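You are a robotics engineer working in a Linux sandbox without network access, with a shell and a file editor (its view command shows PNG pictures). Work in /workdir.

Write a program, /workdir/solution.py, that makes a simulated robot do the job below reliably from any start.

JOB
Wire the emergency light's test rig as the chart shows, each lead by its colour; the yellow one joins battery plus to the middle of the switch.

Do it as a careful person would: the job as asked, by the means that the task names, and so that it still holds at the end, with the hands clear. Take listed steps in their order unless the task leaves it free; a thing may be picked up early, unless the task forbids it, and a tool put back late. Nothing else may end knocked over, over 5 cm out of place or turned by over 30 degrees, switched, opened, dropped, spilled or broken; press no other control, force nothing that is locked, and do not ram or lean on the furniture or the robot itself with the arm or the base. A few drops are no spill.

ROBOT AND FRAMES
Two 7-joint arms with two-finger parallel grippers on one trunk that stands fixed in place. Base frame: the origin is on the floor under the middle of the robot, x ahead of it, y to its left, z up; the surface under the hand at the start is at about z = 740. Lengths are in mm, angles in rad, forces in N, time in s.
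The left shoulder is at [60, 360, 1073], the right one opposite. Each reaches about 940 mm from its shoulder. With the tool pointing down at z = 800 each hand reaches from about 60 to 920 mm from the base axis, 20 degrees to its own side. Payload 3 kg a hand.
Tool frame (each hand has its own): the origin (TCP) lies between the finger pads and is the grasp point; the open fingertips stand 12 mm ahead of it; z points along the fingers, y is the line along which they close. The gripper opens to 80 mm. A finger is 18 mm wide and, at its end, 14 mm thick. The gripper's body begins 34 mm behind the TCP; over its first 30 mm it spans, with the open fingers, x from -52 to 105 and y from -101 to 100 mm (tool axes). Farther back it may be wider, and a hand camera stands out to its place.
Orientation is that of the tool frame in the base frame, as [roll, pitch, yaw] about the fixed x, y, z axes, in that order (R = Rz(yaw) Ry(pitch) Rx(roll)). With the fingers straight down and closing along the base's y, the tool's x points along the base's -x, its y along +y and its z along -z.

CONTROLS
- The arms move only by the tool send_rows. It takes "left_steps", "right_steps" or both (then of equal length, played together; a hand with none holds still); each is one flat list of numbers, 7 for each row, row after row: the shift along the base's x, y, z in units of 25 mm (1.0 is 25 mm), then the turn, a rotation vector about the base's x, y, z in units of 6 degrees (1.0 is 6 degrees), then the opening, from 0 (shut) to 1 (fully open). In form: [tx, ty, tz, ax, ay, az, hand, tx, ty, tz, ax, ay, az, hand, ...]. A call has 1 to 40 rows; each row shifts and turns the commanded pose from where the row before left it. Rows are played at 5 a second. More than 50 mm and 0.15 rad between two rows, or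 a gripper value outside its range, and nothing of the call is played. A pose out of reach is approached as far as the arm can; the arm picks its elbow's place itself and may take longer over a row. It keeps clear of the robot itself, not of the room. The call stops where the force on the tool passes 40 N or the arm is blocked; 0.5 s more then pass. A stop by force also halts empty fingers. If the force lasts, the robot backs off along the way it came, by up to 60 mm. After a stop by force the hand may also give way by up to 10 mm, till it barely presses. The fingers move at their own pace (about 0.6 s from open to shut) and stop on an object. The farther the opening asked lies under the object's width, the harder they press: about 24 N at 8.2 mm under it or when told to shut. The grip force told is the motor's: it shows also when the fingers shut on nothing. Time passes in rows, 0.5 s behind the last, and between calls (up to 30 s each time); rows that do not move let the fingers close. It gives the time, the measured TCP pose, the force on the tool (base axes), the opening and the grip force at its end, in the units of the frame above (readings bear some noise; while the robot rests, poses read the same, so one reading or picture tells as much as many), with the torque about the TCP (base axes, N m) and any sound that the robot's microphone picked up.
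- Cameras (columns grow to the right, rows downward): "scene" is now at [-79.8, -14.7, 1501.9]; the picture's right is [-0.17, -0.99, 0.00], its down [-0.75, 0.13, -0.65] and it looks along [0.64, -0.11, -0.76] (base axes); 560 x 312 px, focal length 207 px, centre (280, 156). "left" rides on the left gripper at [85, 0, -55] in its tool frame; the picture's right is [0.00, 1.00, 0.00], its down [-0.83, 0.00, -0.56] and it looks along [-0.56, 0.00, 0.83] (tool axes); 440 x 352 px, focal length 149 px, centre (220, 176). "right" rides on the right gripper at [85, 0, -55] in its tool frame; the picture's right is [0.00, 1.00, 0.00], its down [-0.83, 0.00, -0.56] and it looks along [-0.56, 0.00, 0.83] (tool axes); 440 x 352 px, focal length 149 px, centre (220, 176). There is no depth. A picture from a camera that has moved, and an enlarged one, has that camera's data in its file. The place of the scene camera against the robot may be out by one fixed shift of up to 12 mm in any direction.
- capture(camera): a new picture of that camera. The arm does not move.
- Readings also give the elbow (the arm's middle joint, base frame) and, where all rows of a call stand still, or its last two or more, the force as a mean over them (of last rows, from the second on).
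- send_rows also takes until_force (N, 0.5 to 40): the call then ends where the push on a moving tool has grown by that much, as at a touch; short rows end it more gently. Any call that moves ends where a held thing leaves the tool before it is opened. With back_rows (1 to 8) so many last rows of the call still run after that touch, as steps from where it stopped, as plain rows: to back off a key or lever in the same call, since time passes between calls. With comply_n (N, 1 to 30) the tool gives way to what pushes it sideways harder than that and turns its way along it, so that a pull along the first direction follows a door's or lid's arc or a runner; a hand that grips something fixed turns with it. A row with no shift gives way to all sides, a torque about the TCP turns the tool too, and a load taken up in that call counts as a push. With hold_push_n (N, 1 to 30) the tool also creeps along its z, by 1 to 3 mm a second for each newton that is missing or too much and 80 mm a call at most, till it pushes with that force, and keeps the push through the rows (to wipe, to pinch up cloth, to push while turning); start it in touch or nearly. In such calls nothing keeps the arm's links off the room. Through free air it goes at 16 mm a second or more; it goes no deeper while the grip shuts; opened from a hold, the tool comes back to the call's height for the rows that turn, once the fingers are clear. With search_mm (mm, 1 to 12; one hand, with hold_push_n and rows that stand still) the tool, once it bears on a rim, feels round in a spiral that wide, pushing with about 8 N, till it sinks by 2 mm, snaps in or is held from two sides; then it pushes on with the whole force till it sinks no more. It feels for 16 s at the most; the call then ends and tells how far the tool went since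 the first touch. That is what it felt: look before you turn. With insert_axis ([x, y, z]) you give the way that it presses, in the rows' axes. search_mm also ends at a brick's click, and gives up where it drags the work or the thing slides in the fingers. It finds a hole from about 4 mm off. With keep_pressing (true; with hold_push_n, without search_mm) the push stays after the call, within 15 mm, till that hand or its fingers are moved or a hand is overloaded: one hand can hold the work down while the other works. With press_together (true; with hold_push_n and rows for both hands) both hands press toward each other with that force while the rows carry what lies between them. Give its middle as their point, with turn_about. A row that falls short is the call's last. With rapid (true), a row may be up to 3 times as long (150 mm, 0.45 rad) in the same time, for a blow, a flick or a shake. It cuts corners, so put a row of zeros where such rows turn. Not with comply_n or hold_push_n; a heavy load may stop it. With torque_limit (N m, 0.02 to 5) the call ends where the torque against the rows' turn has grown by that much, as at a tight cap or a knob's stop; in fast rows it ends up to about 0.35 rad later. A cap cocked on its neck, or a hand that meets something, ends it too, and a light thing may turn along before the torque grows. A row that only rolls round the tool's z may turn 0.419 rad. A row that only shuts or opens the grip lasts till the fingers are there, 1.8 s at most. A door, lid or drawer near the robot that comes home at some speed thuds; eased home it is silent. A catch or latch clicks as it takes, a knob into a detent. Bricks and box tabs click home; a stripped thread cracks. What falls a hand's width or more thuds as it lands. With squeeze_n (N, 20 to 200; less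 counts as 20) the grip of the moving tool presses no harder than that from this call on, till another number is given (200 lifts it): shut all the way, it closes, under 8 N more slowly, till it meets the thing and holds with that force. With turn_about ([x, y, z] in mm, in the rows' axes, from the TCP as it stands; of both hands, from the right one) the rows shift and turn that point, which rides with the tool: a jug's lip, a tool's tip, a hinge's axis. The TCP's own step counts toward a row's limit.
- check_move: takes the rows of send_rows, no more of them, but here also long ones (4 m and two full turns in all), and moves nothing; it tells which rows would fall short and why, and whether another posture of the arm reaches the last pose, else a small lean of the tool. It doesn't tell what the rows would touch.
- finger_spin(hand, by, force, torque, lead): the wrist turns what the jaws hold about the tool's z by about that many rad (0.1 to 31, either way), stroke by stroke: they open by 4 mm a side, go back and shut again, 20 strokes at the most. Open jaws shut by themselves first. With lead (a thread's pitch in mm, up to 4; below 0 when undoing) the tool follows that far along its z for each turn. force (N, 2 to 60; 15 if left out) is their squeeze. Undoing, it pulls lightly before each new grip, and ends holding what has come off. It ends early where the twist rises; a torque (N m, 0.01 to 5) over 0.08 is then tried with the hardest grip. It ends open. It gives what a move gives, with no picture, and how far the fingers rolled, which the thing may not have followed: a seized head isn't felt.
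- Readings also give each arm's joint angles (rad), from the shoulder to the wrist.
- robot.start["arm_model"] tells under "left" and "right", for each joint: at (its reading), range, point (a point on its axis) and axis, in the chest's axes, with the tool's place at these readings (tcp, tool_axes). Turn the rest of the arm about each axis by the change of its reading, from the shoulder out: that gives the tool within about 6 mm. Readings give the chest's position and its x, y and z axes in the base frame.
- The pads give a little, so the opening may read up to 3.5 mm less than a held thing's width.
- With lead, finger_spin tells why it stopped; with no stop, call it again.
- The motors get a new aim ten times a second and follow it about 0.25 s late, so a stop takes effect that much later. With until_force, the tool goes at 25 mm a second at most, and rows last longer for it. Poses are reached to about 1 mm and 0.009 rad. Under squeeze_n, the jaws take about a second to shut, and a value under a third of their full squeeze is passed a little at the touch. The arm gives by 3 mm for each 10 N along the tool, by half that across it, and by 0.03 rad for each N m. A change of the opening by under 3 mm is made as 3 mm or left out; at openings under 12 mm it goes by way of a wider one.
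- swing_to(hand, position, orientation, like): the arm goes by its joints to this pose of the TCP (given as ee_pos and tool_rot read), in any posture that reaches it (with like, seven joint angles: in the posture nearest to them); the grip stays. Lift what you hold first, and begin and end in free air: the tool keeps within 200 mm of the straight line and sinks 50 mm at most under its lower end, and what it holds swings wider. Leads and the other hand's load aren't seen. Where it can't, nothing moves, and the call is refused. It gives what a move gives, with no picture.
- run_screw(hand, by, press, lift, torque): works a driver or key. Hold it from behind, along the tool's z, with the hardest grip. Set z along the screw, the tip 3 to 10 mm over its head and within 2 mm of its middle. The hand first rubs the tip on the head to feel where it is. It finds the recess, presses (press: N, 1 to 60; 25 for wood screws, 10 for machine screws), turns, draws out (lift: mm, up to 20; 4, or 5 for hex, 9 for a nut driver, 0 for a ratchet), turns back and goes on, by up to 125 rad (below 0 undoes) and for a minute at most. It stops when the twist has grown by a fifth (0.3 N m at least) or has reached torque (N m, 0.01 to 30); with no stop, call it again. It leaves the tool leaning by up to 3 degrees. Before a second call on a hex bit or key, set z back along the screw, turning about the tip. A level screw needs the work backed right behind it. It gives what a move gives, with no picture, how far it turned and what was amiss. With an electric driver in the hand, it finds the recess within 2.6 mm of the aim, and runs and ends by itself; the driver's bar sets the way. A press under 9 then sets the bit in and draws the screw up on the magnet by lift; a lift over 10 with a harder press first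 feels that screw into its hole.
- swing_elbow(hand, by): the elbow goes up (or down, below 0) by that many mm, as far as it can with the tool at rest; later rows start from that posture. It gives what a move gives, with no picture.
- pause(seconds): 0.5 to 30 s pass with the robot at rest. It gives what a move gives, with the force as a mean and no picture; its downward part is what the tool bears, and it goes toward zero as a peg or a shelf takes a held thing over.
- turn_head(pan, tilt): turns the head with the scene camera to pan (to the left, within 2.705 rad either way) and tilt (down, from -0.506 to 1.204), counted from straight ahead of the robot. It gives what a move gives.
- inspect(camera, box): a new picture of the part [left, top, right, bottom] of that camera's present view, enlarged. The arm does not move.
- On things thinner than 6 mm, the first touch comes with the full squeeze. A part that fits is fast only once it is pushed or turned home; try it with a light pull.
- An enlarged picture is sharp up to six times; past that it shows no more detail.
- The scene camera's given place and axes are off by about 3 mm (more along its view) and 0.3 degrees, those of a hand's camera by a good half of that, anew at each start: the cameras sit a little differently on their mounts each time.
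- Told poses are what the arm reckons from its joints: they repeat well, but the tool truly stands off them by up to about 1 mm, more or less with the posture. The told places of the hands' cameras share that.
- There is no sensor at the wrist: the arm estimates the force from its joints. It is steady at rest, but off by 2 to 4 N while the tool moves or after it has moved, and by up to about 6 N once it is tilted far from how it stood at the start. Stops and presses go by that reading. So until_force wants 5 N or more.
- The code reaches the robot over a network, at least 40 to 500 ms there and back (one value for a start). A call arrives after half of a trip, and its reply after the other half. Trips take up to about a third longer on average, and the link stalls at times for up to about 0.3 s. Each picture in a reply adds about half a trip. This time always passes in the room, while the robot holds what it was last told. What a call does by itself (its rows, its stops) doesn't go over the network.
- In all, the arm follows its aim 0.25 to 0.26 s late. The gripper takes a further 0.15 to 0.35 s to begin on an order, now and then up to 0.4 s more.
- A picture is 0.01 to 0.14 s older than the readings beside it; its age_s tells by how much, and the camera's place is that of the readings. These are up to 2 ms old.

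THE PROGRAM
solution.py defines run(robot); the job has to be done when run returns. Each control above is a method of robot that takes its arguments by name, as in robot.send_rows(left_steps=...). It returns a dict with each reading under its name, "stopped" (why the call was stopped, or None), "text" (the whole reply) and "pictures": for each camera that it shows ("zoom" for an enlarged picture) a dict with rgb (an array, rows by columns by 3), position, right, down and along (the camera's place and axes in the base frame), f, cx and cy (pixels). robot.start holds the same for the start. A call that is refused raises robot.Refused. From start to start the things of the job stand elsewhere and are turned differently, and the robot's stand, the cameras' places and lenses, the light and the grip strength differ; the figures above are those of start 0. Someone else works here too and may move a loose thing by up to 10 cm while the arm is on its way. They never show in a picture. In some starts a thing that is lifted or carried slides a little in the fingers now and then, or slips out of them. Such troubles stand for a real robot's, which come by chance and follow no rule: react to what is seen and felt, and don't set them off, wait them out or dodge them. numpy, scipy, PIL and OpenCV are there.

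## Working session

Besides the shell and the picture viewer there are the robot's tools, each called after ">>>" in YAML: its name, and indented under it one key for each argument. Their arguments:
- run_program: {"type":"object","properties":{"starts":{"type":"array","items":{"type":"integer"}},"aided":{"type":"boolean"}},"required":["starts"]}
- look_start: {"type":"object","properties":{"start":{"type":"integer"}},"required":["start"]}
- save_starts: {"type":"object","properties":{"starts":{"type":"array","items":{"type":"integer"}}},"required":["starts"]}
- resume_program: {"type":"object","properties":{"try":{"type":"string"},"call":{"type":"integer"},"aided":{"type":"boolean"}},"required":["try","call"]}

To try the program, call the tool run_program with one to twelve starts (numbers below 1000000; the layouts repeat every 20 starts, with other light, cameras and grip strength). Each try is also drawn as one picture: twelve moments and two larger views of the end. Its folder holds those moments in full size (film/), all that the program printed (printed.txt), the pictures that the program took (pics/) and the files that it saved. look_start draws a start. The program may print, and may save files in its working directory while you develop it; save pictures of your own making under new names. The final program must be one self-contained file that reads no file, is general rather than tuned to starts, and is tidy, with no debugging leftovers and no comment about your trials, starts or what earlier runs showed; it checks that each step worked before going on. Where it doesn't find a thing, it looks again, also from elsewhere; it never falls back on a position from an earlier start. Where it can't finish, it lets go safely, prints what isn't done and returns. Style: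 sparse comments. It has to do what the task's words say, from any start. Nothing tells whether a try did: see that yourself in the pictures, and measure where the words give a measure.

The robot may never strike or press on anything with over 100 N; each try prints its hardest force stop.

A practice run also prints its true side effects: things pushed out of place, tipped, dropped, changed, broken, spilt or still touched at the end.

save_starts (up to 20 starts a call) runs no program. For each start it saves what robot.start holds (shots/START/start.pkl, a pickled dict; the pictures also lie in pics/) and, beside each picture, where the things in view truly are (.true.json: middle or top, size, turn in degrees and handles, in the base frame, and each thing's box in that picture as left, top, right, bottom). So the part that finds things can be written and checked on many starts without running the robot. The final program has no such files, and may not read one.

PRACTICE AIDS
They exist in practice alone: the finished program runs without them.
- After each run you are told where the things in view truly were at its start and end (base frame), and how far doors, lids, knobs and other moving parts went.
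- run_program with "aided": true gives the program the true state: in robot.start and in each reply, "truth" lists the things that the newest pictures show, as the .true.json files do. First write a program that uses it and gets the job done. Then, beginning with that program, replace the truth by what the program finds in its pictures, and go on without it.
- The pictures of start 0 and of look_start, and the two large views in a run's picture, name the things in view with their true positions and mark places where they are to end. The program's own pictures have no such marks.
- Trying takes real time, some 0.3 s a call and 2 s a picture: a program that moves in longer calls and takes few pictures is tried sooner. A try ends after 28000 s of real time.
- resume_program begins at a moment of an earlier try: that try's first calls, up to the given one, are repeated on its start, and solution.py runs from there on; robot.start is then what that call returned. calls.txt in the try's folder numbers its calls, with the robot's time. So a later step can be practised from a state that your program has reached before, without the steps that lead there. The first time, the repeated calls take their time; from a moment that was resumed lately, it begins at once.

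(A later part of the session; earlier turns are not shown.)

```bash
cd /workdir; cat src/c_plugs.py src/d_grasp.py
```

```text
# Log colour of each lead against the bench: brightness, red over blue, green over both.
TINTS = {
    "white": (0.66, 0.45, -0.02), "red": (-0.36, 1.36, -0.46), "black": (-0.74, 0.24, -0.01),
    "blue": (-0.62, -0.61, -0.05), "purple": (-0.38, 0.08, -0.64), "yellow": (-0.04, 1.5, 0.42),
}
PLUG_RADIUS, PLUG_HALF, PIN_TIP = 6.0, 15.0, 25.0
LYING = TABLE + PLUG_RADIUS


@dataclass
class Plug:
    """The middle of a plug's body and the way its pin points."""
    colour: str
    middle: np.ndarray
    yaw: float
    pitch: float = 0.0
    misfit: float = 0.0

    def along(self, distance):
        return self.middle + np.multiply.outer(distance, heading(self.yaw, self.pitch))

    def lies_flat(self):
        return self.middle[2] < LYING + 5 and abs(self.pitch) < 0.15


def log_colour(rgb):
    r, g, b = np.log(cv2.GaussianBlur(rgb.astype(np.float32), (0, 0), 0.7) + 8).transpose(2, 0, 1)
    return np.dstack([(r + g + b) / 3, r - b, g - (r + b) / 2])


def bench_tint(view, rig):
    zone = rig.point(*np.meshgrid(np.arange(-280, 280, 5.0), np.arange(30, 260, 5.0)), TABLE)
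    return np.median(view.sample(zone, log_colour(view.rgb))[view.sees(zone)], axis=0)


def smooth_step(x, low, high):
    return np.clip((x - low) / (high - low), 0, 1).astype(np.float32)


class Sight:
    """A view, with how much of each pixel is covered by each lead's colour or by anything at all."""

    def __init__(self, view, bench):
        self.view = view
        colour = log_colour(view.rgb)
        bare = ((np.abs(colour[..., 1] - bench[1]) < 0.13) & (np.abs(colour[..., 2] - bench[2]) < 0.08)).astype(np.float32)
        pixels_per_mm = view.f / (view.eye[2] - TABLE)
        reach = np.clip(9 * pixels_per_mm, 6, 30)
        self.bench = cv2.morphologyEx(bare, cv2.MORPH_OPEN, np.ones((3, 3)))
        bare *= colour[..., 0] > cv2.GaussianBlur(colour[..., 0], (0, 0), reach / 2) - 0.12
        total, weight = 1e-5 * bench[0], 1e-5
        for sigma, share in ((reach, 1.0), (3 * reach, 0.05)):
            total = total + share * cv2.GaussianBlur(bare * colour[..., 0], (0, 0), sigma)
            weight = weight + share * cv2.GaussianBlur(bare, (0, 0), sigma)
        colour[..., 0] -= total / weight
        colour[..., 1:] -= bench[1:]
        scale = np.array([0.55, 1.0, 1.5], np.float32)
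        colour *= scale
        tints = np.array(list(TINTS.values()), np.float32) * scale
        amount = np.clip(colour @ tints.T / np.sum(tints ** 2, axis=1), 0, 2.2)
        off = np.linalg.norm(colour[..., None, :] - amount[..., None] * tints, axis=-1)
        nearest = off.argmin(axis=-1)
        # Close up, contact shadows are dark enough to pass for black.
        amount[..., list(TINTS).index("black")] -= 0.4 * smooth_step(pixels_per_mm, 1.0, 1.7)
        self.cover = {name: smooth_step(amount[..., k], 0.25, 0.65) * (nearest == k) * smooth_step(off[..., k], 0.55, 0.4)
                      for k, name in enumerate(TINTS)}
        self.cover["black"] = cv2.morphologyEx(self.cover["black"], cv2.MORPH_CLOSE, disc(2 * pixels_per_mm))
        self.clutter = np.maximum(sum(self.cover.values()), smooth_step(np.hypot(colour[..., 1], colour[..., 2]), 0.2, 0.35))


def outline_distance(plug, eye, rays):
    """How far rays pass outside the coloured part of a plug, and where along its axis."""
    axis = heading(plug.yaw, plug.pitch)
    offset = eye - plug.middle
    cos = rays @ axis
    sin = np.sqrt(np.maximum(1 - cos ** 2, 1e-4))
    aside = np.abs(rays @ np.cross(axis, offset)) / sin
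    along = (offset @ axis - cos * (rays @ offset)) / sin ** 2

    def barrel(first, last, radius):
        bulge = np.sqrt(np.maximum(radius ** 2 - aside ** 2, 0)) * np.abs(cos)
        return np.maximum(aside - radius, np.maximum(first - along, along - last) * sin - bulge)

    sleeve = barrel(-PIN_TIP, -PLUG_HALF, np.interp(along, [-PIN_TIP, -PLUG_HALF], [2.7, 4.0]))
    coloured = np.minimum(np.minimum(barrel(-PLUG_HALF, PLUG_HALF, PLUG_RADIUS), sleeve), barrel(-60, 0, 1.9))
    return coloured, barrel(0, PIN_TIP, 3.0), along


def fit_plug(sights, plug, free_height=False):
    """Fit a plug's outline to what the sights show, flat on the bench or in any attitude."""
    def posed(x):
        height, pitch = x[3:] if free_height else (plug.middle[2], plug.pitch)
        return Plug(plug.colour, np.array([x[0], x[1], height]), wrap(x[2]), pitch)

    x = np.array([*plug.middle[:2], plug.yaw, plug.middle[2], plug.pitch][:5 if free_height else 3])
    for softness in (1.3, 0.7):
        now, data = posed(x), []
        for sight in sights:
            view, axis = sight.view, heading(now.yaw, now.pitch)
            places = lattice(now.middle, axis, unit(np.cross(axis, view.eye - now.middle)),
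                             np.arange(-38, 38, 1.5), np.arange(-11, 11.1, 1.0))
            cover, clutter = view.sample(places, sight.cover[plug.colour]), view.sample(places, sight.clutter)
            rays = unit(places - view.eye)
            coloured, pin, along = outline_distance(now, view.eye, rays)
            weight = view.sees(places) * (1 - 0.85 * smooth_step(clutter - cover, 0.3, 0.7))
            weight *= np.where((pin < 1) & (coloured > 0), 0.35 if plug.colour in ("black", "white") else 1.0, 1.0)
            weight *= np.where(along < -28, 0.6, 1.0)
            blur = np.hypot(softness, 0.5 * np.linalg.norm(view.eye - now.middle) / view.f)
            data.append((view.eye, rays.reshape(-1, 3), cover.ravel(), weight.ravel(), blur))

        def errors(y):
            trial = posed(y)
            parts = [weight * (0.5 - 0.5 * np.tanh(outline_distance(trial, eye, rays)[0] / blur) - cover)
                     for eye, rays, cover, weight, blur in data]
            return np.concatenate([*parts, 0.05 * (y[3:4] - LYING), 1.0 * y[4:]])

        x = x + least_squares(lambda step: errors(x + step), np.zeros(len(x)), x_scale=[1, 1, 0.05, 1, 0.05][:len(x)],
                              ftol=1e-3, max_nfev=15).x
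    result = posed(x)
    result.misfit = np.sum(errors(x) ** 2) / max(sum(np.sum(weight ** 2 * cover) for _, _, cover, weight, _ in data), 1)
    return result


def plug_kernels(cell):
    a, b = np.mgrid[-21:21.01:cell, -21:21.01:cell]
    for yaw in np.arange(0, np.pi, np.pi / 12):
        along, aside = np.abs(a * np.cos(yaw) + b * np.sin(yaw)), np.abs(b * np.cos(yaw) - a * np.sin(yaw))
        body, flank = (along < 14) & (aside < 4.6), (along < 14) & (aside > 9) & (aside < 13)
        yield yaw, (body / body.sum() - 0.8 * flank / flank.sum()).astype(np.float32)


def find_plugs(sight, colour, near, reach, cell=1.5):
    """The plugs of one colour that seem to lie on the bench near a place, likeliest first."""
    view, span = sight.view, np.arange(-reach - 30, reach + 30, cell)
    places = lattice(level(near, LYING), heading(0), across(0), span, span)
    seen = view.sees(places)
    if not seen.any():
        return []
    box = ndimage.find_objects(seen.astype(int))[0]
    places, seen = places[box], seen[box]
    on_bench = cv2.morphologyEx(view.sample(places, sight.bench), cv2.MORPH_CLOSE, disc(22 / cell)) > 0.5
    cover = view.sample(places, sight.cover[colour])
    yaws, kernels = zip(*plug_kernels(cell))
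    scores = np.array([cv2.filter2D(cover, -1, kernel) for kernel in kernels])
    plugs = []
    for r, c in np.rint(peaks(scores.max(axis=0) * seen * on_bench, 9, 0.42)[:12]).astype(int):
        if any(np.linalg.norm(p.middle - places[r, c]) < 10 for p in plugs):
            continue
        yaw = yaws[scores[:, r, c].argmax()]
        best = min((fit_plug([sight], Plug(colour, places[r, c] + 2 * heading(way), way)) for way in (yaw, yaw + np.pi)),
                   key=lambda p: p.misfit)
        if best.misfit < 0.3 and view.sees(best.along([-28, 22])).all() and apart(best.middle, near) < reach:
            plugs.append(best)
    return distinct(plugs, 10)


def distinct(plugs, gap):
    plugs = sorted(plugs, key=lambda p: p.misfit)
    return [p for k, p in enumerate(plugs) if all(apart(p.middle, q.middle) > gap for q in plugs[:k])]


def trace_cables(sight, colour, ends, cell=2.0):
    """For each pair of ends, the likeliest course of a cable of this colour between them, with its toll."""
    view = sight.view
    spots = view.on_level(view.project(np.array(ends)), LYING)
    low, high = spots.min(axis=0) - [220, 220, 0], spots.max(axis=0) + 220
    places = lattice(low, heading(0), across(0), *(np.arange(0, size, cell) for size in (high - low)[:2]))
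    cover = view.sample(places, sight.cover[colour])
    own = smooth_step(cv2.dilate(cover, disc(1)), 0.05, 0.3)
    toll = (np.minimum(15.5 - 14 * own, 15.5 - 9 * view.sample(places, sight.clutter)) - cover).ravel()
    index = np.arange(toll.size).reshape(places.shape[:2])
    a = np.concatenate([index[:-1].ravel(), index[:, :-1].ravel()])
    b = np.concatenate([index[1:].ravel(), index[:, 1:].ravel()])
    nodes = [index[tuple(np.rint((spot - low)[:2] / cell).astype(int))] for spot in spots]
    total, before = dijkstra(csr_matrix((toll[a] + toll[b], (a, b)), (toll.size,) * 2), False, nodes, True)
    courses = {}
    for first, last in itertools.combinations(range(len(ends)), 2):
        way = [nodes[last]]
        while way[-1] != nodes[first]:
            way.append(before[first, way[-1]])
        courses[first, last] = (total[first, nodes[last]], places.reshape(-1, 3)[way])
    return courses


def cable_between(sight, plugs):
    return trace_cables(sight, plugs[0].colour, [plug.along(-PIN_TIP) for plug in plugs])[0, 1][1]


def crowding(sight, plug):
    """The area beside a plug, in square mm, that other leads take up."""
    places = lattice(plug.middle, heading(plug.yaw), across(plug.yaw), np.arange(-18, 13), np.arange(-26, 27))
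    return sum(sight.view.sample(places, cover).sum() for colour, cover in sight.cover.items() if colour != plug.colour)


GRASP_Z, HIGH_GRASP_Z = TABLE + 14.2, TABLE + 16.2
CARRY_Z, HOVER_Z, VIEW_Z = TABLE + 66, TABLE + 92, TABLE + 125
REACH = 775.0
PAD_HALF, FINGER = 9.0, 14.0
# The underside of the gripper and its camera: ahead of the TCP, and to its left.
PALM = np.array([(a, b) for a in (-16, 16) for b in np.linspace(-100, 100, 9)] + [(-70, -20), (-70, 20)], float)
FINGERTIPS = np.array([(a, b) for a in (-PAD_HALF, PAD_HALF) for b in (-26, 26)])


def shoulder(hand):
    return np.array([60.0, 360.0 * SIDE[hand], 1073.0])


def reaches(hand, place):
    return apart(place, shoulder(hand)) < REACH


def within_reach(hand, place):
    offset = level(place - shoulder(hand), 0)
    return place - offset * max(0.0, 1 - REACH / np.linalg.norm(offset))


def nearest_hand(place):
    return min(HANDS, key=lambda hand: apart(place, shoulder(hand)))


def wrist_yaw(hand, place, yaw):
    """This yaw as the wrist can take it at a place, or None."""
    offset = place - shoulder(hand)
    bearing = np.arctan2(offset[1], offset[0])
    for choice in (wrap(yaw), wrap(yaw) - SIDE[hand] * 2 * np.pi):
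        if max(-3.8 + SIDE[hand] * bearing, -3.5) < SIDE[hand] * choice < min(2.15 + SIDE[hand] * bearing, 2.4):
            return choice
    return None


def clears_rig(rig, place, yaw):
    for outline, rim in ((PALM, 3), (FINGERTIPS, BOARD_RIM)):
        u, v = rig.local(place + outline[:, :1] * heading(yaw) + outline[:, 1:] * across(yaw))
        if np.any((v < rim) & (np.abs(u) < BLOCKS_HALF + rim + 4)):
            return False
    return True


@dataclass
class Grasp:
    """`entry` is where the fingers come down, counted from `place` along the tool's yaw."""
    hand: str
    place: np.ndarray
    yaw: float
    reverse: bool
    direct: bool
    cost: float
    opening: float = 24.0
    entry: float = 0.0

    def landing(self):
        return self.place + self.entry * heading(self.yaw)

    def resembles(self, other):
        return apart(self.landing(), other.landing()) < 9 and abs(wrap(self.yaw - other.yaw)) < 0.35


def possible_grasps(rig, plug, socket, hands=HANDS):
    """Grasps that reach and clear the rig. Direct ones can take the plug on to its socket."""
    grasps = []
    for hand, reverse, skew, offset in itertools.product(hands, (False, True), (0, -0.25, 0.25, -0.5, 0.5), (-3, 1, -7, -10)):
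        place = level(plug.along(offset), GRASP_Z if plug.lies_flat() else max(GRASP_Z, plug.along(offset)[2] + 6))
        yaw = wrist_yaw(hand, place, plug.yaw + skew + np.pi * reverse)
        if yaw is None or not reaches(hand, place) or not clears_rig(rig, place, yaw):
            continue
        direct = plug.lies_flat() and not reverse and reaches(hand, rig.point(SOCKET_U[socket], 15))
        stretch = max(apart(p, shoulder(hand)) for p in (place, rig.socket(socket)))
        cost = 500 * (not direct) + 100 * reverse + 120 * skew ** 2 + 0.6 * abs(offset + 3) + 0.05 * stretch
        grasps.append(Grasp(hand, place, yaw, reverse, direct, cost, 24 + 16 * abs(skew)))
    return sorted(grasps, key=lambda g: g.cost)


def obstacles(sights, plug, places):
    """How surely something other than the plug is at these places: every sight has to allow it."""
    result = 1.0
    for sight in sights:
        view = sight.view
        coloured, pin, along = outline_distance(plug, view.eye, unit(places - view.eye))
        own = ((coloured < 1.5) & (along > -35)) | (pin < 2)
        other = view.sample(places, sight.clutter) - own * view.sample(places, sight.cover[plug.colour])
        hidden = own & (places[..., 2] < plug.middle[2]) | ~view.sees(places)
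        result = np.minimum(result, np.where(hidden, 1.0, other * (pin > 2) * ((coloured > 1.5) | (coloured < -1.5))))
    return result


def plan_grasp(rig, sights, plug, grasps, failed, cell=1.5):
    """The grasp, with its opening and way in, that meets the least of what lies around the plug."""
    span = np.arange(-66, 66, cell)
    bottom = TABLE if plug.lies_flat() else max(TABLE, plug.middle[2] - PLUG_RADIUS)
    floor = lattice(level(plug.middle, bottom), heading(plug.yaw), across(plug.yaw), span, span)
    beside = (np.abs(span)[None, :] > PLUG_RADIUS + 2) * cell ** 2
    lying = obstacles(sights, plug, floor + 2 * UP) * beside
    raised = obstacles(sights, plug, floor + 9 * UP) * beside
    tall = np.max([raised] + [obstacles(sights, plug, floor + z * UP) * cell ** 2 for z in (15, 21, 27, 33, 39)], axis=0)
    best = None
    for grasp, narrower, entry in itertools.product(grasps, (0, 5), (0, -12, 12, -24, 24, -36, 36)):
        if best is not None and grasp.cost > best.cost:
            break
        x, y = (floor - grasp.place) @ heading(grasp.yaw), np.abs((floor - grasp.place) @ across(grasp.yaw))
        half = (grasp.opening - narrower) / 2
        fingers = (y > half - 1) & (y < half + FINGER + 1)
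        landing = fingers & (np.abs(x - entry) < PAD_HALF + 1.5)
        swept = fingers & (x > min(entry, 0) - PAD_HALF) & (x < max(entry, 0) + PAD_HALF)
        pinched = (y < half) & (np.abs(x) < PAD_HALF + 1)
        cables = lying[pinched | swept].sum()
        option = replace(grasp, place=level(grasp.place, max(grasp.place[2], HIGH_GRASP_Z if cables > 12 else GRASP_Z)),
                         opening=2 * half, entry=entry)
        option.cost += (narrower + 0.15 * abs(entry) + 3 * (entry != 0) + 0.5 * tall[landing].sum() + 0.15 * raised[swept].sum()
                        + 0.6 * raised[pinched].sum() + 0.1 * cables + 80 * sum(option.resembles(old) for old in failed))
        if (best is None or option.cost < best.cost) and clears_rig(rig, option.landing(), option.yaw):
            best = option
    return best
```

```bash
cd /workdir; cat src/e_job.py; cat devlog.py
```

```text
@dataclass(frozen=True)
class Lead:
    """`span` is how far from one end's socket the other plug may be laid."""
    colour: str
    sockets: tuple
    span: float

    def is_long(self):
        return self.span > 200

    def outward(self, socket):
        """The way along the face from the lead's other socket to this one."""
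        return 1 if socket == max(self.sockets) else -1


SOCKETS = ("12 V -", "12 V +", "relay 86", "relay 85", "relay 87a", "relay 30", "switch II", "switch MID", "switch I",
           "lamp A+", "lamp B+", "lamp -", "battery -", "battery +")
CHART = (Lead("red", (1, 2), 170), Lead("black", (0, 3), 180), Lead("blue", (5, 6), 170), Lead("purple", (8, 10), 170),
         Lead("black", (11, 12), 170), Lead("white", (4, 9), 260), Lead("yellow", (7, 13), 260))
PARK = {hand: np.array([400.0, 450.0 * SIDE[hand], 1100.0]) for hand in HANDS}
LOOPS, LANE, FAR_LANE, STANDOFF = 130.0, 165.0, 230.0, 24.0
MOST_SETBACKS = 7


class Job:
    def __init__(self, robot):
        self.body = Body(robot)
        self.rig = None
        self.overview = None
        self.bench = {}
        self.posture = {}
        self.seated = set()
        self.failed = []
        self.setbacks = {lead: 0 for lead in CHART}

    def move(self, hand, path, speed=200.0):
        stopped = self.body.follow(hand, path, speed)["stopped"]
        if stopped:
            raise Trouble(f"the {hand} arm was stopped: {stopped}")

    def holds(self, hand):
        return self.body.opening[hand] == 0 and 9.3 < self.body.width(hand) < 12.8

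    def park(self):
        body, rows = self.body, {}
        for hand in HANDS:
            here = body.place(hand)
            if np.linalg.norm(here - PARK[hand]) > 15:
                rise = [(level(here, VIEW_Z), None)] if here[2] < VIEW_Z - 10 else []
                rows[hand] = body.rows(hand, rise + [(PARK[hand], 0.0)], 240)
        if rows:
            body.play(rows)
        for hand in rows:
            joints, elbow = body.state[hand + "_joint angles"], np.array(body.state[hand + "_elbow"])
            first_joints, first_elbow = self.posture.setdefault(hand, (joints, elbow))
            if np.linalg.norm(elbow - first_elbow) > 70:
                body.take_posture(hand, first_joints)
                log("posture", elbow, first_elbow, body.state[hand + "_elbow"])

    # Looking

    def scene(self, at, width):
        """A scene picture that is about so many mm wide at a place."""
        lens = self.body.lens["scene"]
        return self.body.look("scene", at, max(1.0, lens.size[0] * np.linalg.norm(lens.eye - at) / (lens.f * width)))

    def find_rig(self):
        body = self.body
        body.opening = {hand: 24.0 for hand in HANDS}
        self.park()
        for head in (None, (0.0, 0.85), (0.25, 0.7), (-0.25, 1.0)):
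            if head:
                body.turn_head(*head)
            whole = body.look("scene")
            guess = rough_rig(whole)
            seen = guess and fit_rig([self.scene(guess.middle, 700)], guess, 45)
            if seen:
                break
        else:
            raise Trouble("the rig was not found")
        self.bench["scene"] = bench_tint(whole, seen)
        for v, z in ((60, 160), (85, 200), (35, 150)):
            body.play({hand: body.rows(hand, [(seen.point(-170 * SIDE[hand], v, TABLE + z), seen.yaw)], 240) for hand in HANDS})
            for hand in HANDS:
                body.centre_camera(hand)
                self.bench[hand] = bench_tint(body.look(hand), seen)
            fits = {hand: fit_rig([body.look(hand, seen.point(-120 * SIDE[hand], 0), 1.7)], seen, 25) for hand in HANDS}
            fits = {hand: fit for hand, fit in fits.items() if fit}
            if fits:
                break
        else:
            raise Trouble("the sockets were not found")
        middle = np.mean([fit.middle for fit in fits.values()], axis=0)
        self.rig = Rig(level(middle, SOCKET_Z), np.mean([fit.yaw for fit in fits.values()]))
        for hand, fit in fits.items():
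            body.shift[hand][[0, 2]] = ((self.rig.middle - fit.middle) @ body.turn(hand))[[0, 2]]
        log("fits", self.rig.middle, body.shift)
        body.shift["scene"] = self.rig.middle - seen.middle

    def plugs_in(self, sight, colour, near, reach):
        """The loose plugs that a sight shows, leaving out the rig itself."""
        plugs = find_plugs(sight, colour, near, reach)
        places = [self.rig.local(plug.middle) for plug in plugs]
        return [plug for plug, (u, v) in zip(plugs, places) if v > BOARD_RIM or abs(u) > BLOCKS_HALF + BOARD_RIM + 10]

    def open_sockets(self, lead):
        return [k for k in lead.sockets if k not in self.seated]

    def sweep(self):
        """Sights of the whole bench from above, through the hands' cameras."""
        body, sights = self.body, []
        for u, v in ((330, 90), (140, 70)):
            body.play({hand: body.rows(hand, [(within_reach(hand, self.rig.point(-u * SIDE[hand], v, TABLE + 210)), self.rig.yaw)], 240)
                       for hand in HANDS})
            sights += [Sight(body.look(hand, level(body.place(hand) - 80 * heading(self.rig.yaw), TABLE), 1.7), self.bench[hand])
                       for hand in HANDS]
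        self.park()
        return sights

    def survey(self, leads, thorough):
        """The loose plugs of each of these leads, where all of them were found."""
        middle = self.rig.point(0, 120, TABLE)
        self.park()
        self.overview = Sight(self.scene(middle, 1050), self.bench["scene"])
        sights = [self.overview] + (self.sweep() if thorough else [])
        found, everything = {}, []
        for colour in {lead.colour for lead in leads}:
            kin = [lead for lead in CHART if lead.colour == colour and self.open_sockets(lead)]
            plugs = distinct([plug for sight in sights for plug in self.plugs_in(sight, colour, middle, 560)], 22)
            wanted = sum(len(self.open_sockets(lead)) for lead in kin)
            everything += plugs
            if len(plugs) >= wanted:
                found.update(self.share_out(kin, plugs[:wanted]))
        show(self.overview, everything)
        return {lead: found[lead] for lead in leads if lead in found}

    def share_out(self, kin, plugs):
        """Tell two leads of one colour apart by following their cables."""
        if len(kin) == 1:
            return {kin[0]: plugs}
        seated = [k for lead in kin for k in lead.sockets if k in self.seated]
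        ends = [plug.along(-PIN_TIP) for plug in plugs] + [self.rig.point(SOCKET_U[k], 45) for k in seated]
        courses = trace_cables(self.overview, kin[0].colour, ends)
        owner = {len(plugs) + n: next(lead for lead in kin if k in lead.sockets) for n, k in enumerate(seated)}
        options = []
        for first in itertools.combinations(range(4), 2):
            pairs = dict(zip(kin, (first, tuple(k for k in range(4) if k not in first))))
            if all(k in pairs[lead] for k, lead in owner.items()):
                travel = sum(apart(ends[k], self.rig.socket(lead.sockets[0])) for lead, pair in pairs.items() for k in pair)
                options.append((sum(courses[pair][0] for pair in pairs.values()) + 0.05 * travel, pairs))
        log("pairing", [round(o[0]) for o in options])
        pairs = min(options, key=lambda option: option[0])[1]
        return {lead: [plugs[k] for k in pair if k < len(plugs)] for lead, pair in pairs.items()}

    def shows_plug(self, sight, lead, socket):
        barrel = self.rig.point(*np.meshgrid(SOCKET_U[socket] + np.arange(-3, 4.0), np.arange(13, 27.0)))
        log("socket", socket, float(sight.view.sample(barrel, sight.cover[lead.colour]).mean()))
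        return sight.view.sample(barrel, sight.cover[lead.colour]).mean() > 0.3

    def check_sockets(self):
        """Forget the sockets in which no plug of the right colour is seen, neither from afar nor from above."""
        self.park()
        halves = [Sight(self.scene(self.rig.point(u, 30), 420), self.bench["scene"]) for u in (-125, 125)]
        for sight in halves: show(sight, [])
        for lead in CHART:
            for socket in self.seated & set(lead.sockets):
                if not self.shows_plug(halves[int(SOCKET_U[socket] > 0)], lead, socket):
                    place = self.rig.point(SOCKET_U[socket], 20)
                    hand = nearest_hand(place)
                    self.move(hand, [(level(place, VIEW_Z + 20), self.rig.yaw)], 240)
                    sight = Sight(self.body.look(hand, place, 2.4), self.bench[hand])
                    show(sight, [])
                    if not self.shows_plug(sight, lead, socket):
                        self.seated.remove(socket)
                    self.park()

    def close_look(self, hand, plug, place, yaw):
        """Look at a plug from a pose, and find it anew."""
        self.move(hand, [(within_reach(hand, place), yaw)], 240)
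        sight = Sight(self.body.look(hand, plug.middle, 2.4), self.bench[hand])
        found = self.plugs_in(sight, plug.colour, plug.middle, 35)
        show(sight, found)
        if not found:
            raise Trouble(f"the {plug.colour} plug is no longer where it was")
        return sight, min(found, key=lambda p: p.misfit + 0.004 * apart(p.middle, plug.middle))

    # Choosing

    def next_lead(self, loose):
        """A lead waits while it would drag over or cover other loose plugs."""
        def cost(lead):
            if len(loose[lead]) == 1:
                return 3 * self.setbacks[lead] - 4
            corners = [self.rig.local(plug.middle) for plug in loose[lead]]
            corners += [(SOCKET_U[k], v) for k in lead.sockets for v in (0, 115)]
            zone = cv2.convexHull(np.array(corners, np.float32))
            others = [plug for other in loose if other != lead for plug in loose[other]]
            gaps = [-cv2.pointPolygonTest(zone, tuple(map(float, self.rig.local(plug.middle))), True) for plug in others]
            return smooth_step(np.array(gaps), 35, 5).sum() + 3 * self.setbacks[lead] + lead.span / 30 - 5 + corners[0][1] / 200

        return min(loose, key=cost)

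    def is_crossed(self, lead, loose):
        """Whether a short lead that lies loose crosses another."""
        if lead.is_long() or len(loose[lead]) < 2:
            return False
        own = cable_between(self.overview, loose[lead])
        others = [cable_between(self.overview, plugs) for other, plugs in loose.items() if other != lead and len(plugs) == 2]
        log("gaps", np.array([apart(own[:, None], cable).min() for cable in others]))
        return any(apart(own[:, None], cable).min() < 2.5 for cable in others)

    def near_loop(self, lead, plug):
        u, v = self.rig.local(plug.along(PIN_TIP))
        return v < LOOPS + 25 and any(abs(u - SOCKET_U[k]) < 45 for k in self.seated - set(lead.sockets))

    def next_plug(self, lead, plugs, crossed):
        """The plug to take first and its socket: the one that leads the way, unless it is hard to get at."""
        sockets = self.open_sockets(lead)
        plugs = sorted(plugs, key=lambda plug: self.rig.local(plug.along(-PIN_TIP))[0])
        travel = sum(SOCKET_U[k] - self.rig.local(plug.middle)[0] for k, plug in zip(sockets, plugs))
        leading = len(plugs) - 1 if travel > 0 else 0
        options = []
        for k, plug in enumerate(plugs):
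            socket = sockets[leading if lead.is_long() else k]
            cost = min([grasp.cost for grasp in possible_grasps(self.rig, plug, socket)], default=1500)
            cost += 0.3 * crowding(self.overview, plug) + 50 * self.near_loop(lead, plug)
            cost += 45 * (k != leading and not crossed) + 100 * sum(apart(old.place, plug.middle) < 20 for old in self.failed)
            options.append((cost, plug, socket))
        log("options", np.array([o[0] for o in options]), "leading", leading, "crossed", crossed)
        return min(options, key=lambda option: option[0])[1:]

    def study(self, plug, socket):
        """Measure a plug from its side and from behind, at the yaw of the grasp, and plan how to take it."""
        rig, last = self.rig, None
        for _ in range(3):
            grasps = possible_grasps(rig, plug, socket)
            hand, yaw = (grasps[0].hand, grasps[0].yaw) if grasps else (nearest_hand(plug.middle), rig.yaw)
            if last and hand == last[0] and abs(yaw - last[1]) < 0.35:
                break
            if last and hand != last[0]:
                self.park()
            aside = across(yaw) * np.sign(across(yaw) @ (shoulder(hand) - plug.middle))
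            u, v = rig.local(plug.middle + 55 * aside + 60 * heading(yaw))
            side, plug = self.close_look(hand, plug, rig.point(u, max(v, 40 * abs(np.sin(yaw - rig.yaw)) - 10), VIEW_Z), yaw)
            last = (hand, yaw)
        if not grasps:
            return plug, None
        rear, seen = self.close_look(hand, plug, level(plug.middle, HOVER_Z), yaw)
        plug = fit_plug([side, rear], replace(seen, middle=crossing([side.view, rear.view], [plug.middle, seen.middle])), True)
        if plug.misfit > 0.3 or not LYING - 6 < plug.middle[2] < TABLE + 60:
            raise Trouble(f"the {plug.colour} plug has moved")
        grasps = [g for g in possible_grasps(rig, plug, socket, [hand]) if abs(g.yaw - yaw) < 1.2]
        return plug, plan_grasp(rig, [side, rear], plug, grasps, self.failed)

    # Handling

    def pick(self, grasp):
        body, hand, landing = self.body, grasp.hand, grasp.landing()
        body.opening[hand] = grasp.opening
        above = (level(landing, max(CARRY_Z, landing[2] + 25)), grasp.yaw)
        self.move(hand, [above, above, (landing + 14 * UP, grasp.yaw)], 90)
        body.go(hand, landing, grasp.yaw, 20, until_force=9)
        log("down", body.place(hand), body.force(hand), body.width(hand))
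        highest = max(landing[2], HIGH_GRASP_Z) + 1.5
        if grasp.entry and body.place(hand)[2] < highest + 5:
            self.move(hand, [(level(grasp.place, body.place(hand)[2]), grasp.yaw)], 40)
            if body.place(hand)[2] > landing[2] + 1:
                body.go(hand, grasp.place, grasp.yaw, 20, until_force=9)
        if body.place(hand)[2] < highest:
            body.grip(hand, 0.0)
            log("shut", body.place(hand), body.force(hand), body.width(hand))
        if not self.holds(hand):
            self.failed.append(grasp)
            raise Trouble("the fingers did not get hold of a plug alone")

    def draw_back(self, hand, plug):
        """Draw the held plug backwards, so that its pin does not lift a seated lead's loop."""
        body, rig = self.body, self.rig
        goal = body.place(hand) - 45 * heading(plug.yaw) - 12 * heading(rig.yaw) + 5 * UP
        if abs(wrap(plug.yaw - rig.yaw)) < 2 and clears_rig(rig, goal, body.yaw(hand)):
            log("draw back")
            self.move(hand, [(goal, None)], 60)

    def route(self, hand, lead, socket, goal, crossed):
        """Places to pass on the way to a goal, so that the lead's trailing end comes to lie clear of the rig."""
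        rig, here = self.rig, self.body.place(hand)
        (u, v), goal_u, way = rig.local(here), rig.local(goal)[0], lead.outward(socket)
        if len(self.open_sockets(lead)) < 2:
            return []
        if crossed:
            # Lifted until it hangs, it comes free of the other lead.
            return [rig.point(u, v + 30, TABLE + 340)] + [rig.point(goal_u + way * step, 185, TABLE + z)
                                                          for step, z in ((-90, 340), (-90, 270), (-20, 170), (30, 66))]
        if lead.is_long():
            far = goal_u + 100 * way
            return [rig.point(0.75 * u + 0.25 * far, FAR_LANE, CARRY_Z), rig.point(far, FAR_LANE, CARRY_Z), rig.point(goal_u, LANE, CARRY_Z)]
        if abs(goal_u - u) > 80:
            return [rig.point(step, max(v, LANE), CARRY_Z) for step in (0.75 * u + 0.25 * goal_u, goal_u)]
        return []

    def carry(self, hand, lead, socket, goal, yaw, crossed=False):
        """Lift the held plug over the seated ones and take it above a place."""
        here = self.body.place(hand)
        places = [within_reach(hand, place) for place in self.route(hand, lead, socket, goal, crossed)] + [level(goal, CARRY_Z)]
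        self.move(hand, [(level(here, max(CARRY_Z, here[2] + 10)), None)] + [(place, yaw) for place in places], 130)
        if not self.holds(hand):
            raise Trouble("the plug slipped out of the fingers")

    def aim(self, hand, socket):
        """The socket's place along the face as this hand sees it."""
        view, u = self.body.look(hand, self.rig.socket(socket), 4), SOCKET_U[socket]
        rings = find_rings(view, self.rig, (u - 6, u + 6), 7)
        keep(view)
        log("ring", len(rings) and self.rig.local(view.on_level(rings[0], SOCKET_Z)), u)
        return self.rig.local(view.on_level(rings[0], SOCKET_Z))[0] if len(rings) else u

    def seat(self, hand, socket, tip):
        """Push the held plug home. `tip` is how far its pin's tip is ahead of the TCP and below it."""
        body, rig = self.body, self.rig
        height, inward = SOCKET_Z + tip[1], heading(rig.yaw)
        self.move(hand, [(rig.point(SOCKET_U[socket], tip[0] + STANDOFF, height), rig.yaw)], 60)
        u = self.aim(hand, socket)
        for feel, raised in ((False, 0), (True, 0), (True, 4), (True, -4)):
            self.move(hand, [(rig.point(u, tip[0] + 6, height + raised), rig.yaw)], 50)
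            body.heard = body.heard.replace("snap", "")
            if feel:
                body.play({hand: [[0] * 7] * 5}, hold_push_n=22, search_mm=6, insert_axis=inward.tolist())
            else:
                body.go(hand, rig.point(u, tip[0] - 14.5, height), rig.yaw, 9, until_force=26)
            log("felt", feel, rig.local(body.place(hand)), body.place(hand)[2] - height, tip, body.width(hand), body.force(hand))
            if "snap" not in body.heard and rig.local(body.place(hand))[1] < tip[0] - 2:
                body.go(hand, body.place(hand) + 14 * inward, None, 6, until_force=25)
                log("pushed", rig.local(body.place(hand)), body.place(hand)[2] - height, body.force(hand))
            if "snap" in body.heard:
                self.seated.add(socket)
                return
            keep(body.look(hand, body.place(hand), 3))
            if not self.holds(hand):
                break
            self.move(hand, [(body.place(hand) - 16 * inward, None)], 30)
        raise Trouble(f"the plug did not go into {SOCKETS[socket]}")

    def free_spot(self, hand, lead, socket):
        """A clear place on the bench from which a hand can take a plug to its socket."""
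        rig, sight = self.rig, self.overview
        spots = rig.point(*np.meshgrid(np.arange(-330, 331, 10.0), np.arange(90, 221, 10.0)), TABLE).reshape(-1, 3)
        takers = [h for h in HANDS if reaches(h, rig.point(SOCKET_U[socket], 15))]
        ahead = spots + 25 * heading(rig.yaw)
        cost = 0.05 * apart(spots, rig.point(SOCKET_U[socket], 200 if lead.is_long() else LANE)) + 0.05 * apart(spots, self.body.place(hand))
        cost += 1000 * ~reaches(hand, ahead) + 500 * ~np.any([reaches(h, ahead) for h in takers], axis=0)
        for k in set(lead.sockets) & self.seated:
            cost += 3 * np.maximum(0, apart(spots, rig.socket(k)) - lead.span)
        patch = lattice(0, heading(rig.yaw), across(rig.yaw), np.arange(-30, 31, 2.0), np.arange(-28, 29, 2.0)).reshape(-1, 3)
        places = spots[:, None] + patch + 4 * UP
        others = np.maximum(sight.clutter - sight.cover[lead.colour], 0)
        cost += 300 * sight.view.sample(places, others).mean(axis=1)
        return spots[np.argmin(cost)]

    def lay_down(self, hand, lead, socket, reverse):
        """Lay the held plug on a clear place, pointing at the rig."""
        body, spot = self.body, self.free_spot(hand, lead, socket)
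        yaw = wrist_yaw(hand, spot, self.rig.yaw + np.pi * reverse)
        log("lay down", self.rig.local(spot), yaw)
        self.carry(hand, lead, socket, spot, yaw)
        self.move(hand, [(level(spot, GRASP_Z + 16), None)], 90)
        body.go(hand, level(spot, GRASP_Z), None, 20, until_force=7)

    def rake(self, plug):
        """Draw a plug that lies too near the rig away from it with shut fingers."""
        body, rig, hand = self.body, self.rig, nearest_hand(plug.middle)
        if rig.local(plug.middle)[1] > 110 or not reaches(hand, plug.middle):
            raise Trouble(f"the {plug.colour} plug is out of reach")
        choices = [rig.local(plug.along(offset)) for offset in (-14, -6, -22, 2, -32)]
        u, v = max(choices, key=lambda uv: min([26] + [abs(uv[0] - SOCKET_U[k]) for k in self.seated]))
        v = max(v - 24, 20)
        log("rake", u, v)
        if body.place(hand)[2] > VIEW_Z + 50:
            self.park()
        body.opening[hand] = 0.0
        self.move(hand, [(rig.point(u, v, VIEW_Z), rig.yaw), (rig.point(u, v, CARRY_Z), rig.yaw)])
        body.go(hand, rig.point(u, v, GRASP_Z), None, 25, until_force=6)
        body.go(hand, rig.point(u, v + 65, body.place(hand)[2]), None, 25, until_force=6)

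    def let_go(self):
        body = self.body
        for hand in HANDS:
            if body.opening[hand] == 0:
                body.grip(hand, 20.0)
        self.park()

    def connect(self, lead, plug, socket, crossed):
        """Bring a plug to its socket, or to a better place from which to take it there."""
        plug, grasp = self.study(plug, socket)
        log("plug", np.array(self.rig.local(plug.middle)), plug.middle[2], "yaw", plug.yaw, "pitch", plug.pitch, "misfit", plug.misfit)
        if grasp is None:
            self.rake(plug)
            return
        log("grasp", grasp.hand, grasp.place, grasp.yaw, "rev", grasp.reverse, "direct", grasp.direct, "cost", grasp.cost, "op", grasp.opening, "entry", grasp.entry)
        hand = grasp.hand
        self.pick(grasp)
        here = self.body.place(hand)
        tip = ((plug.middle - here) @ heading(plug.yaw) + PIN_TIP, here[2] - LYING)
        if self.near_loop(lead, plug):
            self.draw_back(hand, plug)
        if not grasp.direct:
            self.lay_down(hand, lead, socket, grasp.reverse)
            return
        try:
            self.carry(hand, lead, socket, self.rig.point(SOCKET_U[socket], tip[0] + STANDOFF), self.rig.yaw, crossed)
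            self.seat(hand, socket, tip)
        except Trouble:
            if self.holds(hand):
                self.lay_down(hand, lead, socket, False)
            raise

    def wire(self):
        self.find_rig()
        thorough = False
        while True:
            if "pop" in self.body.heard or len(self.seated) == len(SOCKETS):
                self.body.heard = ""
                self.check_sockets()
            leads = [lead for lead in CHART if self.open_sockets(lead) and self.setbacks[lead] < MOST_SETBACKS]
            if not leads:
                return
            begun = [lead for lead in leads if len(self.open_sockets(lead)) == 1 and self.setbacks[lead] < 2]
            loose = self.survey(begun or leads, thorough)
            if not loose:
                for lead in begun or leads:
                    self.setbacks[lead] += 1
                log("NOT FOUND", begun or leads)
                thorough = True
                continue
            lead = self.next_lead(loose)
            crossed = self.is_crossed(lead, loose)
            plug, socket = self.next_plug(lead, loose[lead], crossed)
            log("==", self.body.state["t"], lead.colour, socket, np.array(self.rig.local(plug.middle)), "yaw", plug.yaw)
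            try:
                self.connect(lead, plug, socket, crossed)
                thorough = False
            except Trouble as trouble:
                log("TROUBLE", trouble)
                thorough = self.setbacks[lead] > 0
            if socket not in self.seated:
                self.setbacks[lead] += 1
            self.let_go()


def run(robot):
    job = Job(robot)
    try:
        job.wire()
    except (Trouble, robot.Refused) as trouble:
        print(f"Stopped: {trouble}")
        job.let_go()
    for lead in CHART:
        for socket in job.open_sockets(lead):
            print(f"Not done: the {lead.colour} lead is not plugged into {SOCKETS[socket]}.")
    log("END", len(job.seated), list(job.setbacks.values()))


_LOG = open("log.txt", "w")
_N = [0]
np.set_printoptions(suppress=True, precision=2, linewidth=250)


def log(*a):
    print(*[round(float(x), 2) if isinstance(x, float) else np.array(x) if isinstance(x, tuple) else x for x in a], file=_LOG, flush=True)


def show(sight, plugs):
    col = {'white': (255, 255, 255), 'red': (255, 0, 0), 'black': (90, 90, 90), 'blue': (0, 80, 255), 'purple': (200, 0, 255), 'yellow': (255, 255, 0)}
    o = np.zeros(sight.clutter.shape + (3,)) + sight.clutter[..., None] * [0, 70, 0]
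    for k, a in sight.cover.items():
        o = o * (1 - a[..., None]) + a[..., None] * col[k]
    o = o.astype(np.uint8)
    for p in plugs:
        a, b, c = np.rint(sight.view.project(p.along([-15, 15, 25]))).astype(int)
        cv2.line(o, a, b, (0, 255, 0), 1); cv2.circle(o, c, 2, (0, 255, 255), -1); cv2.putText(o, '%.2f' % p.misfit, c + [4, 4], 0, .4, (0, 255, 255))
    _N[0] += 1
    cv2.imwrite('s%03d.jpg' % _N[0], np.hstack([sight.view.rgb, o])[..., ::-1])
    log('  pic s%03d' % _N[0])


def keep(view):
    _N[0] += 1
    cv2.imwrite('s%03d.jpg' % _N[0], view.rgb[..., ::-1])
    log('  pic s%03d' % _N[0])


def log_reply(control, reply):
    if reply.get("heard") or reply.get("stopped"):
        log("   *", reply.get("t"), reply.get("heard"), str(reply.get("stopped"))[:110], "" if control == "send_rows" else control)
```

```bash
cd /workdir; cat seq.py multi.py rep.py; ls runs | tail -30; ls runs/013_start49 | head -20; ls shots | head -30; ls shots/0 shots/0/pics
```

```text
import sys,cv2,numpy as np,re
# usage: seq.py run cols scale t0 t1 [all]  -> overview pictures (or all pictures) between two times
d,cols,sc,t0,t1=sys.argv[1],int(sys.argv[2]),float(sys.argv[3]),float(sys.argv[4]),float(sys.argv[5]); al=len(sys.argv)>6
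L=open(f'runs/{d}/log.txt').read().split('\n'); t=0; items=[]; L=[l for l in L if not l.startswith(('gaps','options','pairing'))]
for k,l in enumerate(L):
    nxt=L[k+1] if k+1<len(L) else ''
    if l.startswith('=='): t=float(l.split()[1])
    if 'pic s' in l:
        ov=nxt.startswith(('==','NOT'))
        tt=float(nxt.split()[1]) if nxt.startswith('==') else t
        if t0<=tt<=t1 and (ov or al):
            im=cv2.imread(f'runs/{d}/{l.split()[1]}.jpg')
            if im.shape[1]>600 and not (al and sys.argv[6]=='paint'): im=im[:,:im.shape[1]//2]
            if ov and not al: im=im[10:290,30:530]
            im=cv2.resize(im,None,fx=sc,fy=sc,interpolation=cv2.INTER_AREA if sc<1 else cv2.INTER_CUBIC)
            cv2.putText(im,l.split()[1]+' '+(' '.join(nxt.split()[1:4]) if ov else ''),(3,13),0,.45,(0,255,255),1); items.append(im)
h=max(i.shape[0] for i in items);w=max(i.shape[1] for i in items)
M=np.zeros((-(-len(items)//cols)*h,cols*w,3),np.uint8)
for k,i in enumerate(items): r,c=divmod(k,cols); M[r*h:r*h+i.shape[0],c*w:c*w+i.shape[1]]=i
cv2.imwrite('pics/m.png',M)
import sys,subprocess,cv2,numpy as np
# usage: multi.py cols scale run:t0:t1 ...
cols,sc=sys.argv[1:3]; rows=[]
for a in sys.argv[3:]:
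    r,t0,t1,*more=a.split(':'); subprocess.run(['python','seq.py',r,cols,sc,t0,t1]+more,check=True)
    im=cv2.imread('pics/m.png'); cv2.putText(im,r[-3:].strip('t'),(3,32),0,.6,(0,0,255),2); rows.append(im)
w=max(r.shape[1] for r in rows)
cv2.imwrite('pics/m.png',np.vstack([np.pad(r,((0,0),(0,w-r.shape[1]),(0,0))) for r in rows]))
import sys,glob,re
# usage: rep.py runprefix  -> short report of each try
for d in sorted(glob.glob(f'runs/{sys.argv[1]}_*')):
    try: L=open(d+'/log.txt').read().split('\n')
    except Exception: print(d,'no log'); continue
    end=[l for l in L if l.startswith('END')]
    print(d,end[0] if end else 'NO END', '')
    cur=''; n=0; lim=int(sys.argv[2]) if len(sys.argv)>2 else 99
    for l in L:
        if l.startswith('=='): cur=' '.join(l.split()[1:4]); n+=1
        if n>lim: break
        if l.startswith('options') and l.endswith('True'): print('     crossed',l)
        if l.startswith(('TROUBLE','NOT','lay','rake','pushed','felt True','draw')) or (l.startswith('   *') and 'it sank' not in l and 'snap' not in l and 'changed by' not in l) or 'pop' in l or 'thud' in l: print('    ',cur,'|',l.strip()[:90])
        if l.startswith('plug'):
            x=re.findall(r'-?\d+\.?\d*',l); z,p,m=float(x[2]),float(x[4]),float(x[5])
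            if abs(z-746)>3 or abs(p)>0.1 or m>0.1: print('    ',cur,'|',l)
        if l.startswith('grasp') and (not l.endswith('entry 0') or float(l.split('cost')[1].split()[0])%500>75): print('    ',cur,'|',l)
        if l.startswith('ring 0'): print('    ',cur,'|',l)
008_start20
009_start0
010_start21
010_start22
011_start23
011_start24
011_start25
011_start26
011_start27
011_start28
011_start29
011_start30
011_start31
011_start32
012_start12
012_start15
012_start18
012_start9
013_start33
013_start34
013_start35
013_start36
013_start37
013_start38
013_start39
013_start43
013_start44
013_start48
013_start49
013_start52
calls.txt
film
film.png
log.txt
pics
printed.txt
s001.jpg
s002.jpg
s003.jpg
s004.jpg
s005.jpg
s006.jpg
s007.jpg
s008.jpg
s009.jpg
s010.jpg
s011.jpg
s012.jpg
s013.jpg
s014.jpg
0
1
10
11
12
13
14
15
16
17
18
19
2
3
4
5
6
7
8
9
shots/0:
pics
start.pkl

shots/0/pics:
000_left.json
000_left.png
000_left.true.json
000_right.json
000_right.png
000_right.true.json
000_scene.json
000_scene.png
000_scene.true.json
```

View /workdir/start0/pics/000_scene.png

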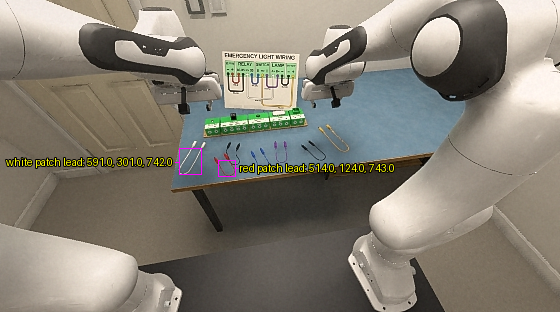

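```bash
cd /workdir; cat > ov.py <<'EOF'
import glob,cv2,numpy as np,re
best={}
for d in sorted(glob.glob('runs/01[13]_*')+glob.glob('runs/010_*')+glob.glob('runs/00[89]_*')+glob.glob('runs/012_*')):
    n=int(d.split('start')[1])%20
    im=cv2.imread(d+'/s001.jpg')
    if im is None: continue
    best[n]=(d,im)
print(sorted(best))
ims=[]
for n in range(20):
    if n in best:
        im=best[n][1]; im=im[:,:im.shape[1]//2][40:280,50:520].copy()
    else: im=np.zeros((240,470,3),np.uint8)
    cv2.putText(im,str(n),(3,20),0,.7,(0,0,255),2); ims.append(im)
M=np.vstack([np.hstack(ims[r*4:r*4+4]) for r in range(5)])
cv2.imwrite('pics/m.png',M)
EOF
python ov.py
```

```text
[0, 1, 2, 3, 4, 5, 6, 7, 8, 9, 10, 11, 12, 13, 14, 15, 16, 17, 18, 19][ WARN:0@0.028] global loadsave.cpp:275 findDecoder imread_('runs/008_start11/s001.jpg'): can't open/read file: check file path/integrity
[ WARN:0@0.028] global loadsave.cpp:275 findDecoder imread_('runs/008_start12/s001.jpg'): can't open/read file: check file path/integrity
[ WARN:0@0.028] global loadsave.cpp:275 findDecoder imread_('runs/008_start13/s001.jpg'): can't open/read file: check file path/integrity
[ WARN:0@0.030] global loadsave.cpp:275 findDecoder imread_('runs/008_start14/s001.jpg'): can't open/read file: check file path/integrity
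[ WARN:0@0.031] global loadsave.cpp:275 findDecoder imread_('runs/008_start15/s001.jpg'): can't open/read file: check file path/integrity
[ WARN:0@0.031] global loadsave.cpp:275 findDecoder imread_('runs/008_start16/s001.jpg'): can't open/read file: check file path/integrity
[ WARN:0@0.031] global loadsave.cpp:275 findDecoder imread_('runs/008_start17/s001.jpg'): can't open/read file: check file path/integrity
[ WARN:0@0.031] global loadsave.cpp:275 findDecoder imread_('runs/008_start18/s001.jpg'): can't open/read file: check file path/integrity
[ WARN:0@0.031] global loadsave.cpp:275 findDecoder imread_('runs/008_start19/s001.jpg'): can't open/read file: check file path/integrity
[ WARN:0@0.031] global loadsave.cpp:275 findDecoder imread_('runs/008_start20/s001.jpg'): can't open/read file: check file path/integrity
[ WARN:0@0.200] global loadsave.cpp:275 findDecoder imread_('runs/013_start52/s001.jpg'): can't open/read file: check file path/integrity
Traceback (most recent call last):
  File "/workdir/ov.py", line 15, in <module>
    M=np.vstack([np.hstack(ims[r*4:r*4+4]) for r in range(5)])
ValueError: all the input array dimensions except for the concatenation axis must match exactly, but along dimension 1, the array at index 0 has size 1800 and the array at index 1 has size 1880
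```

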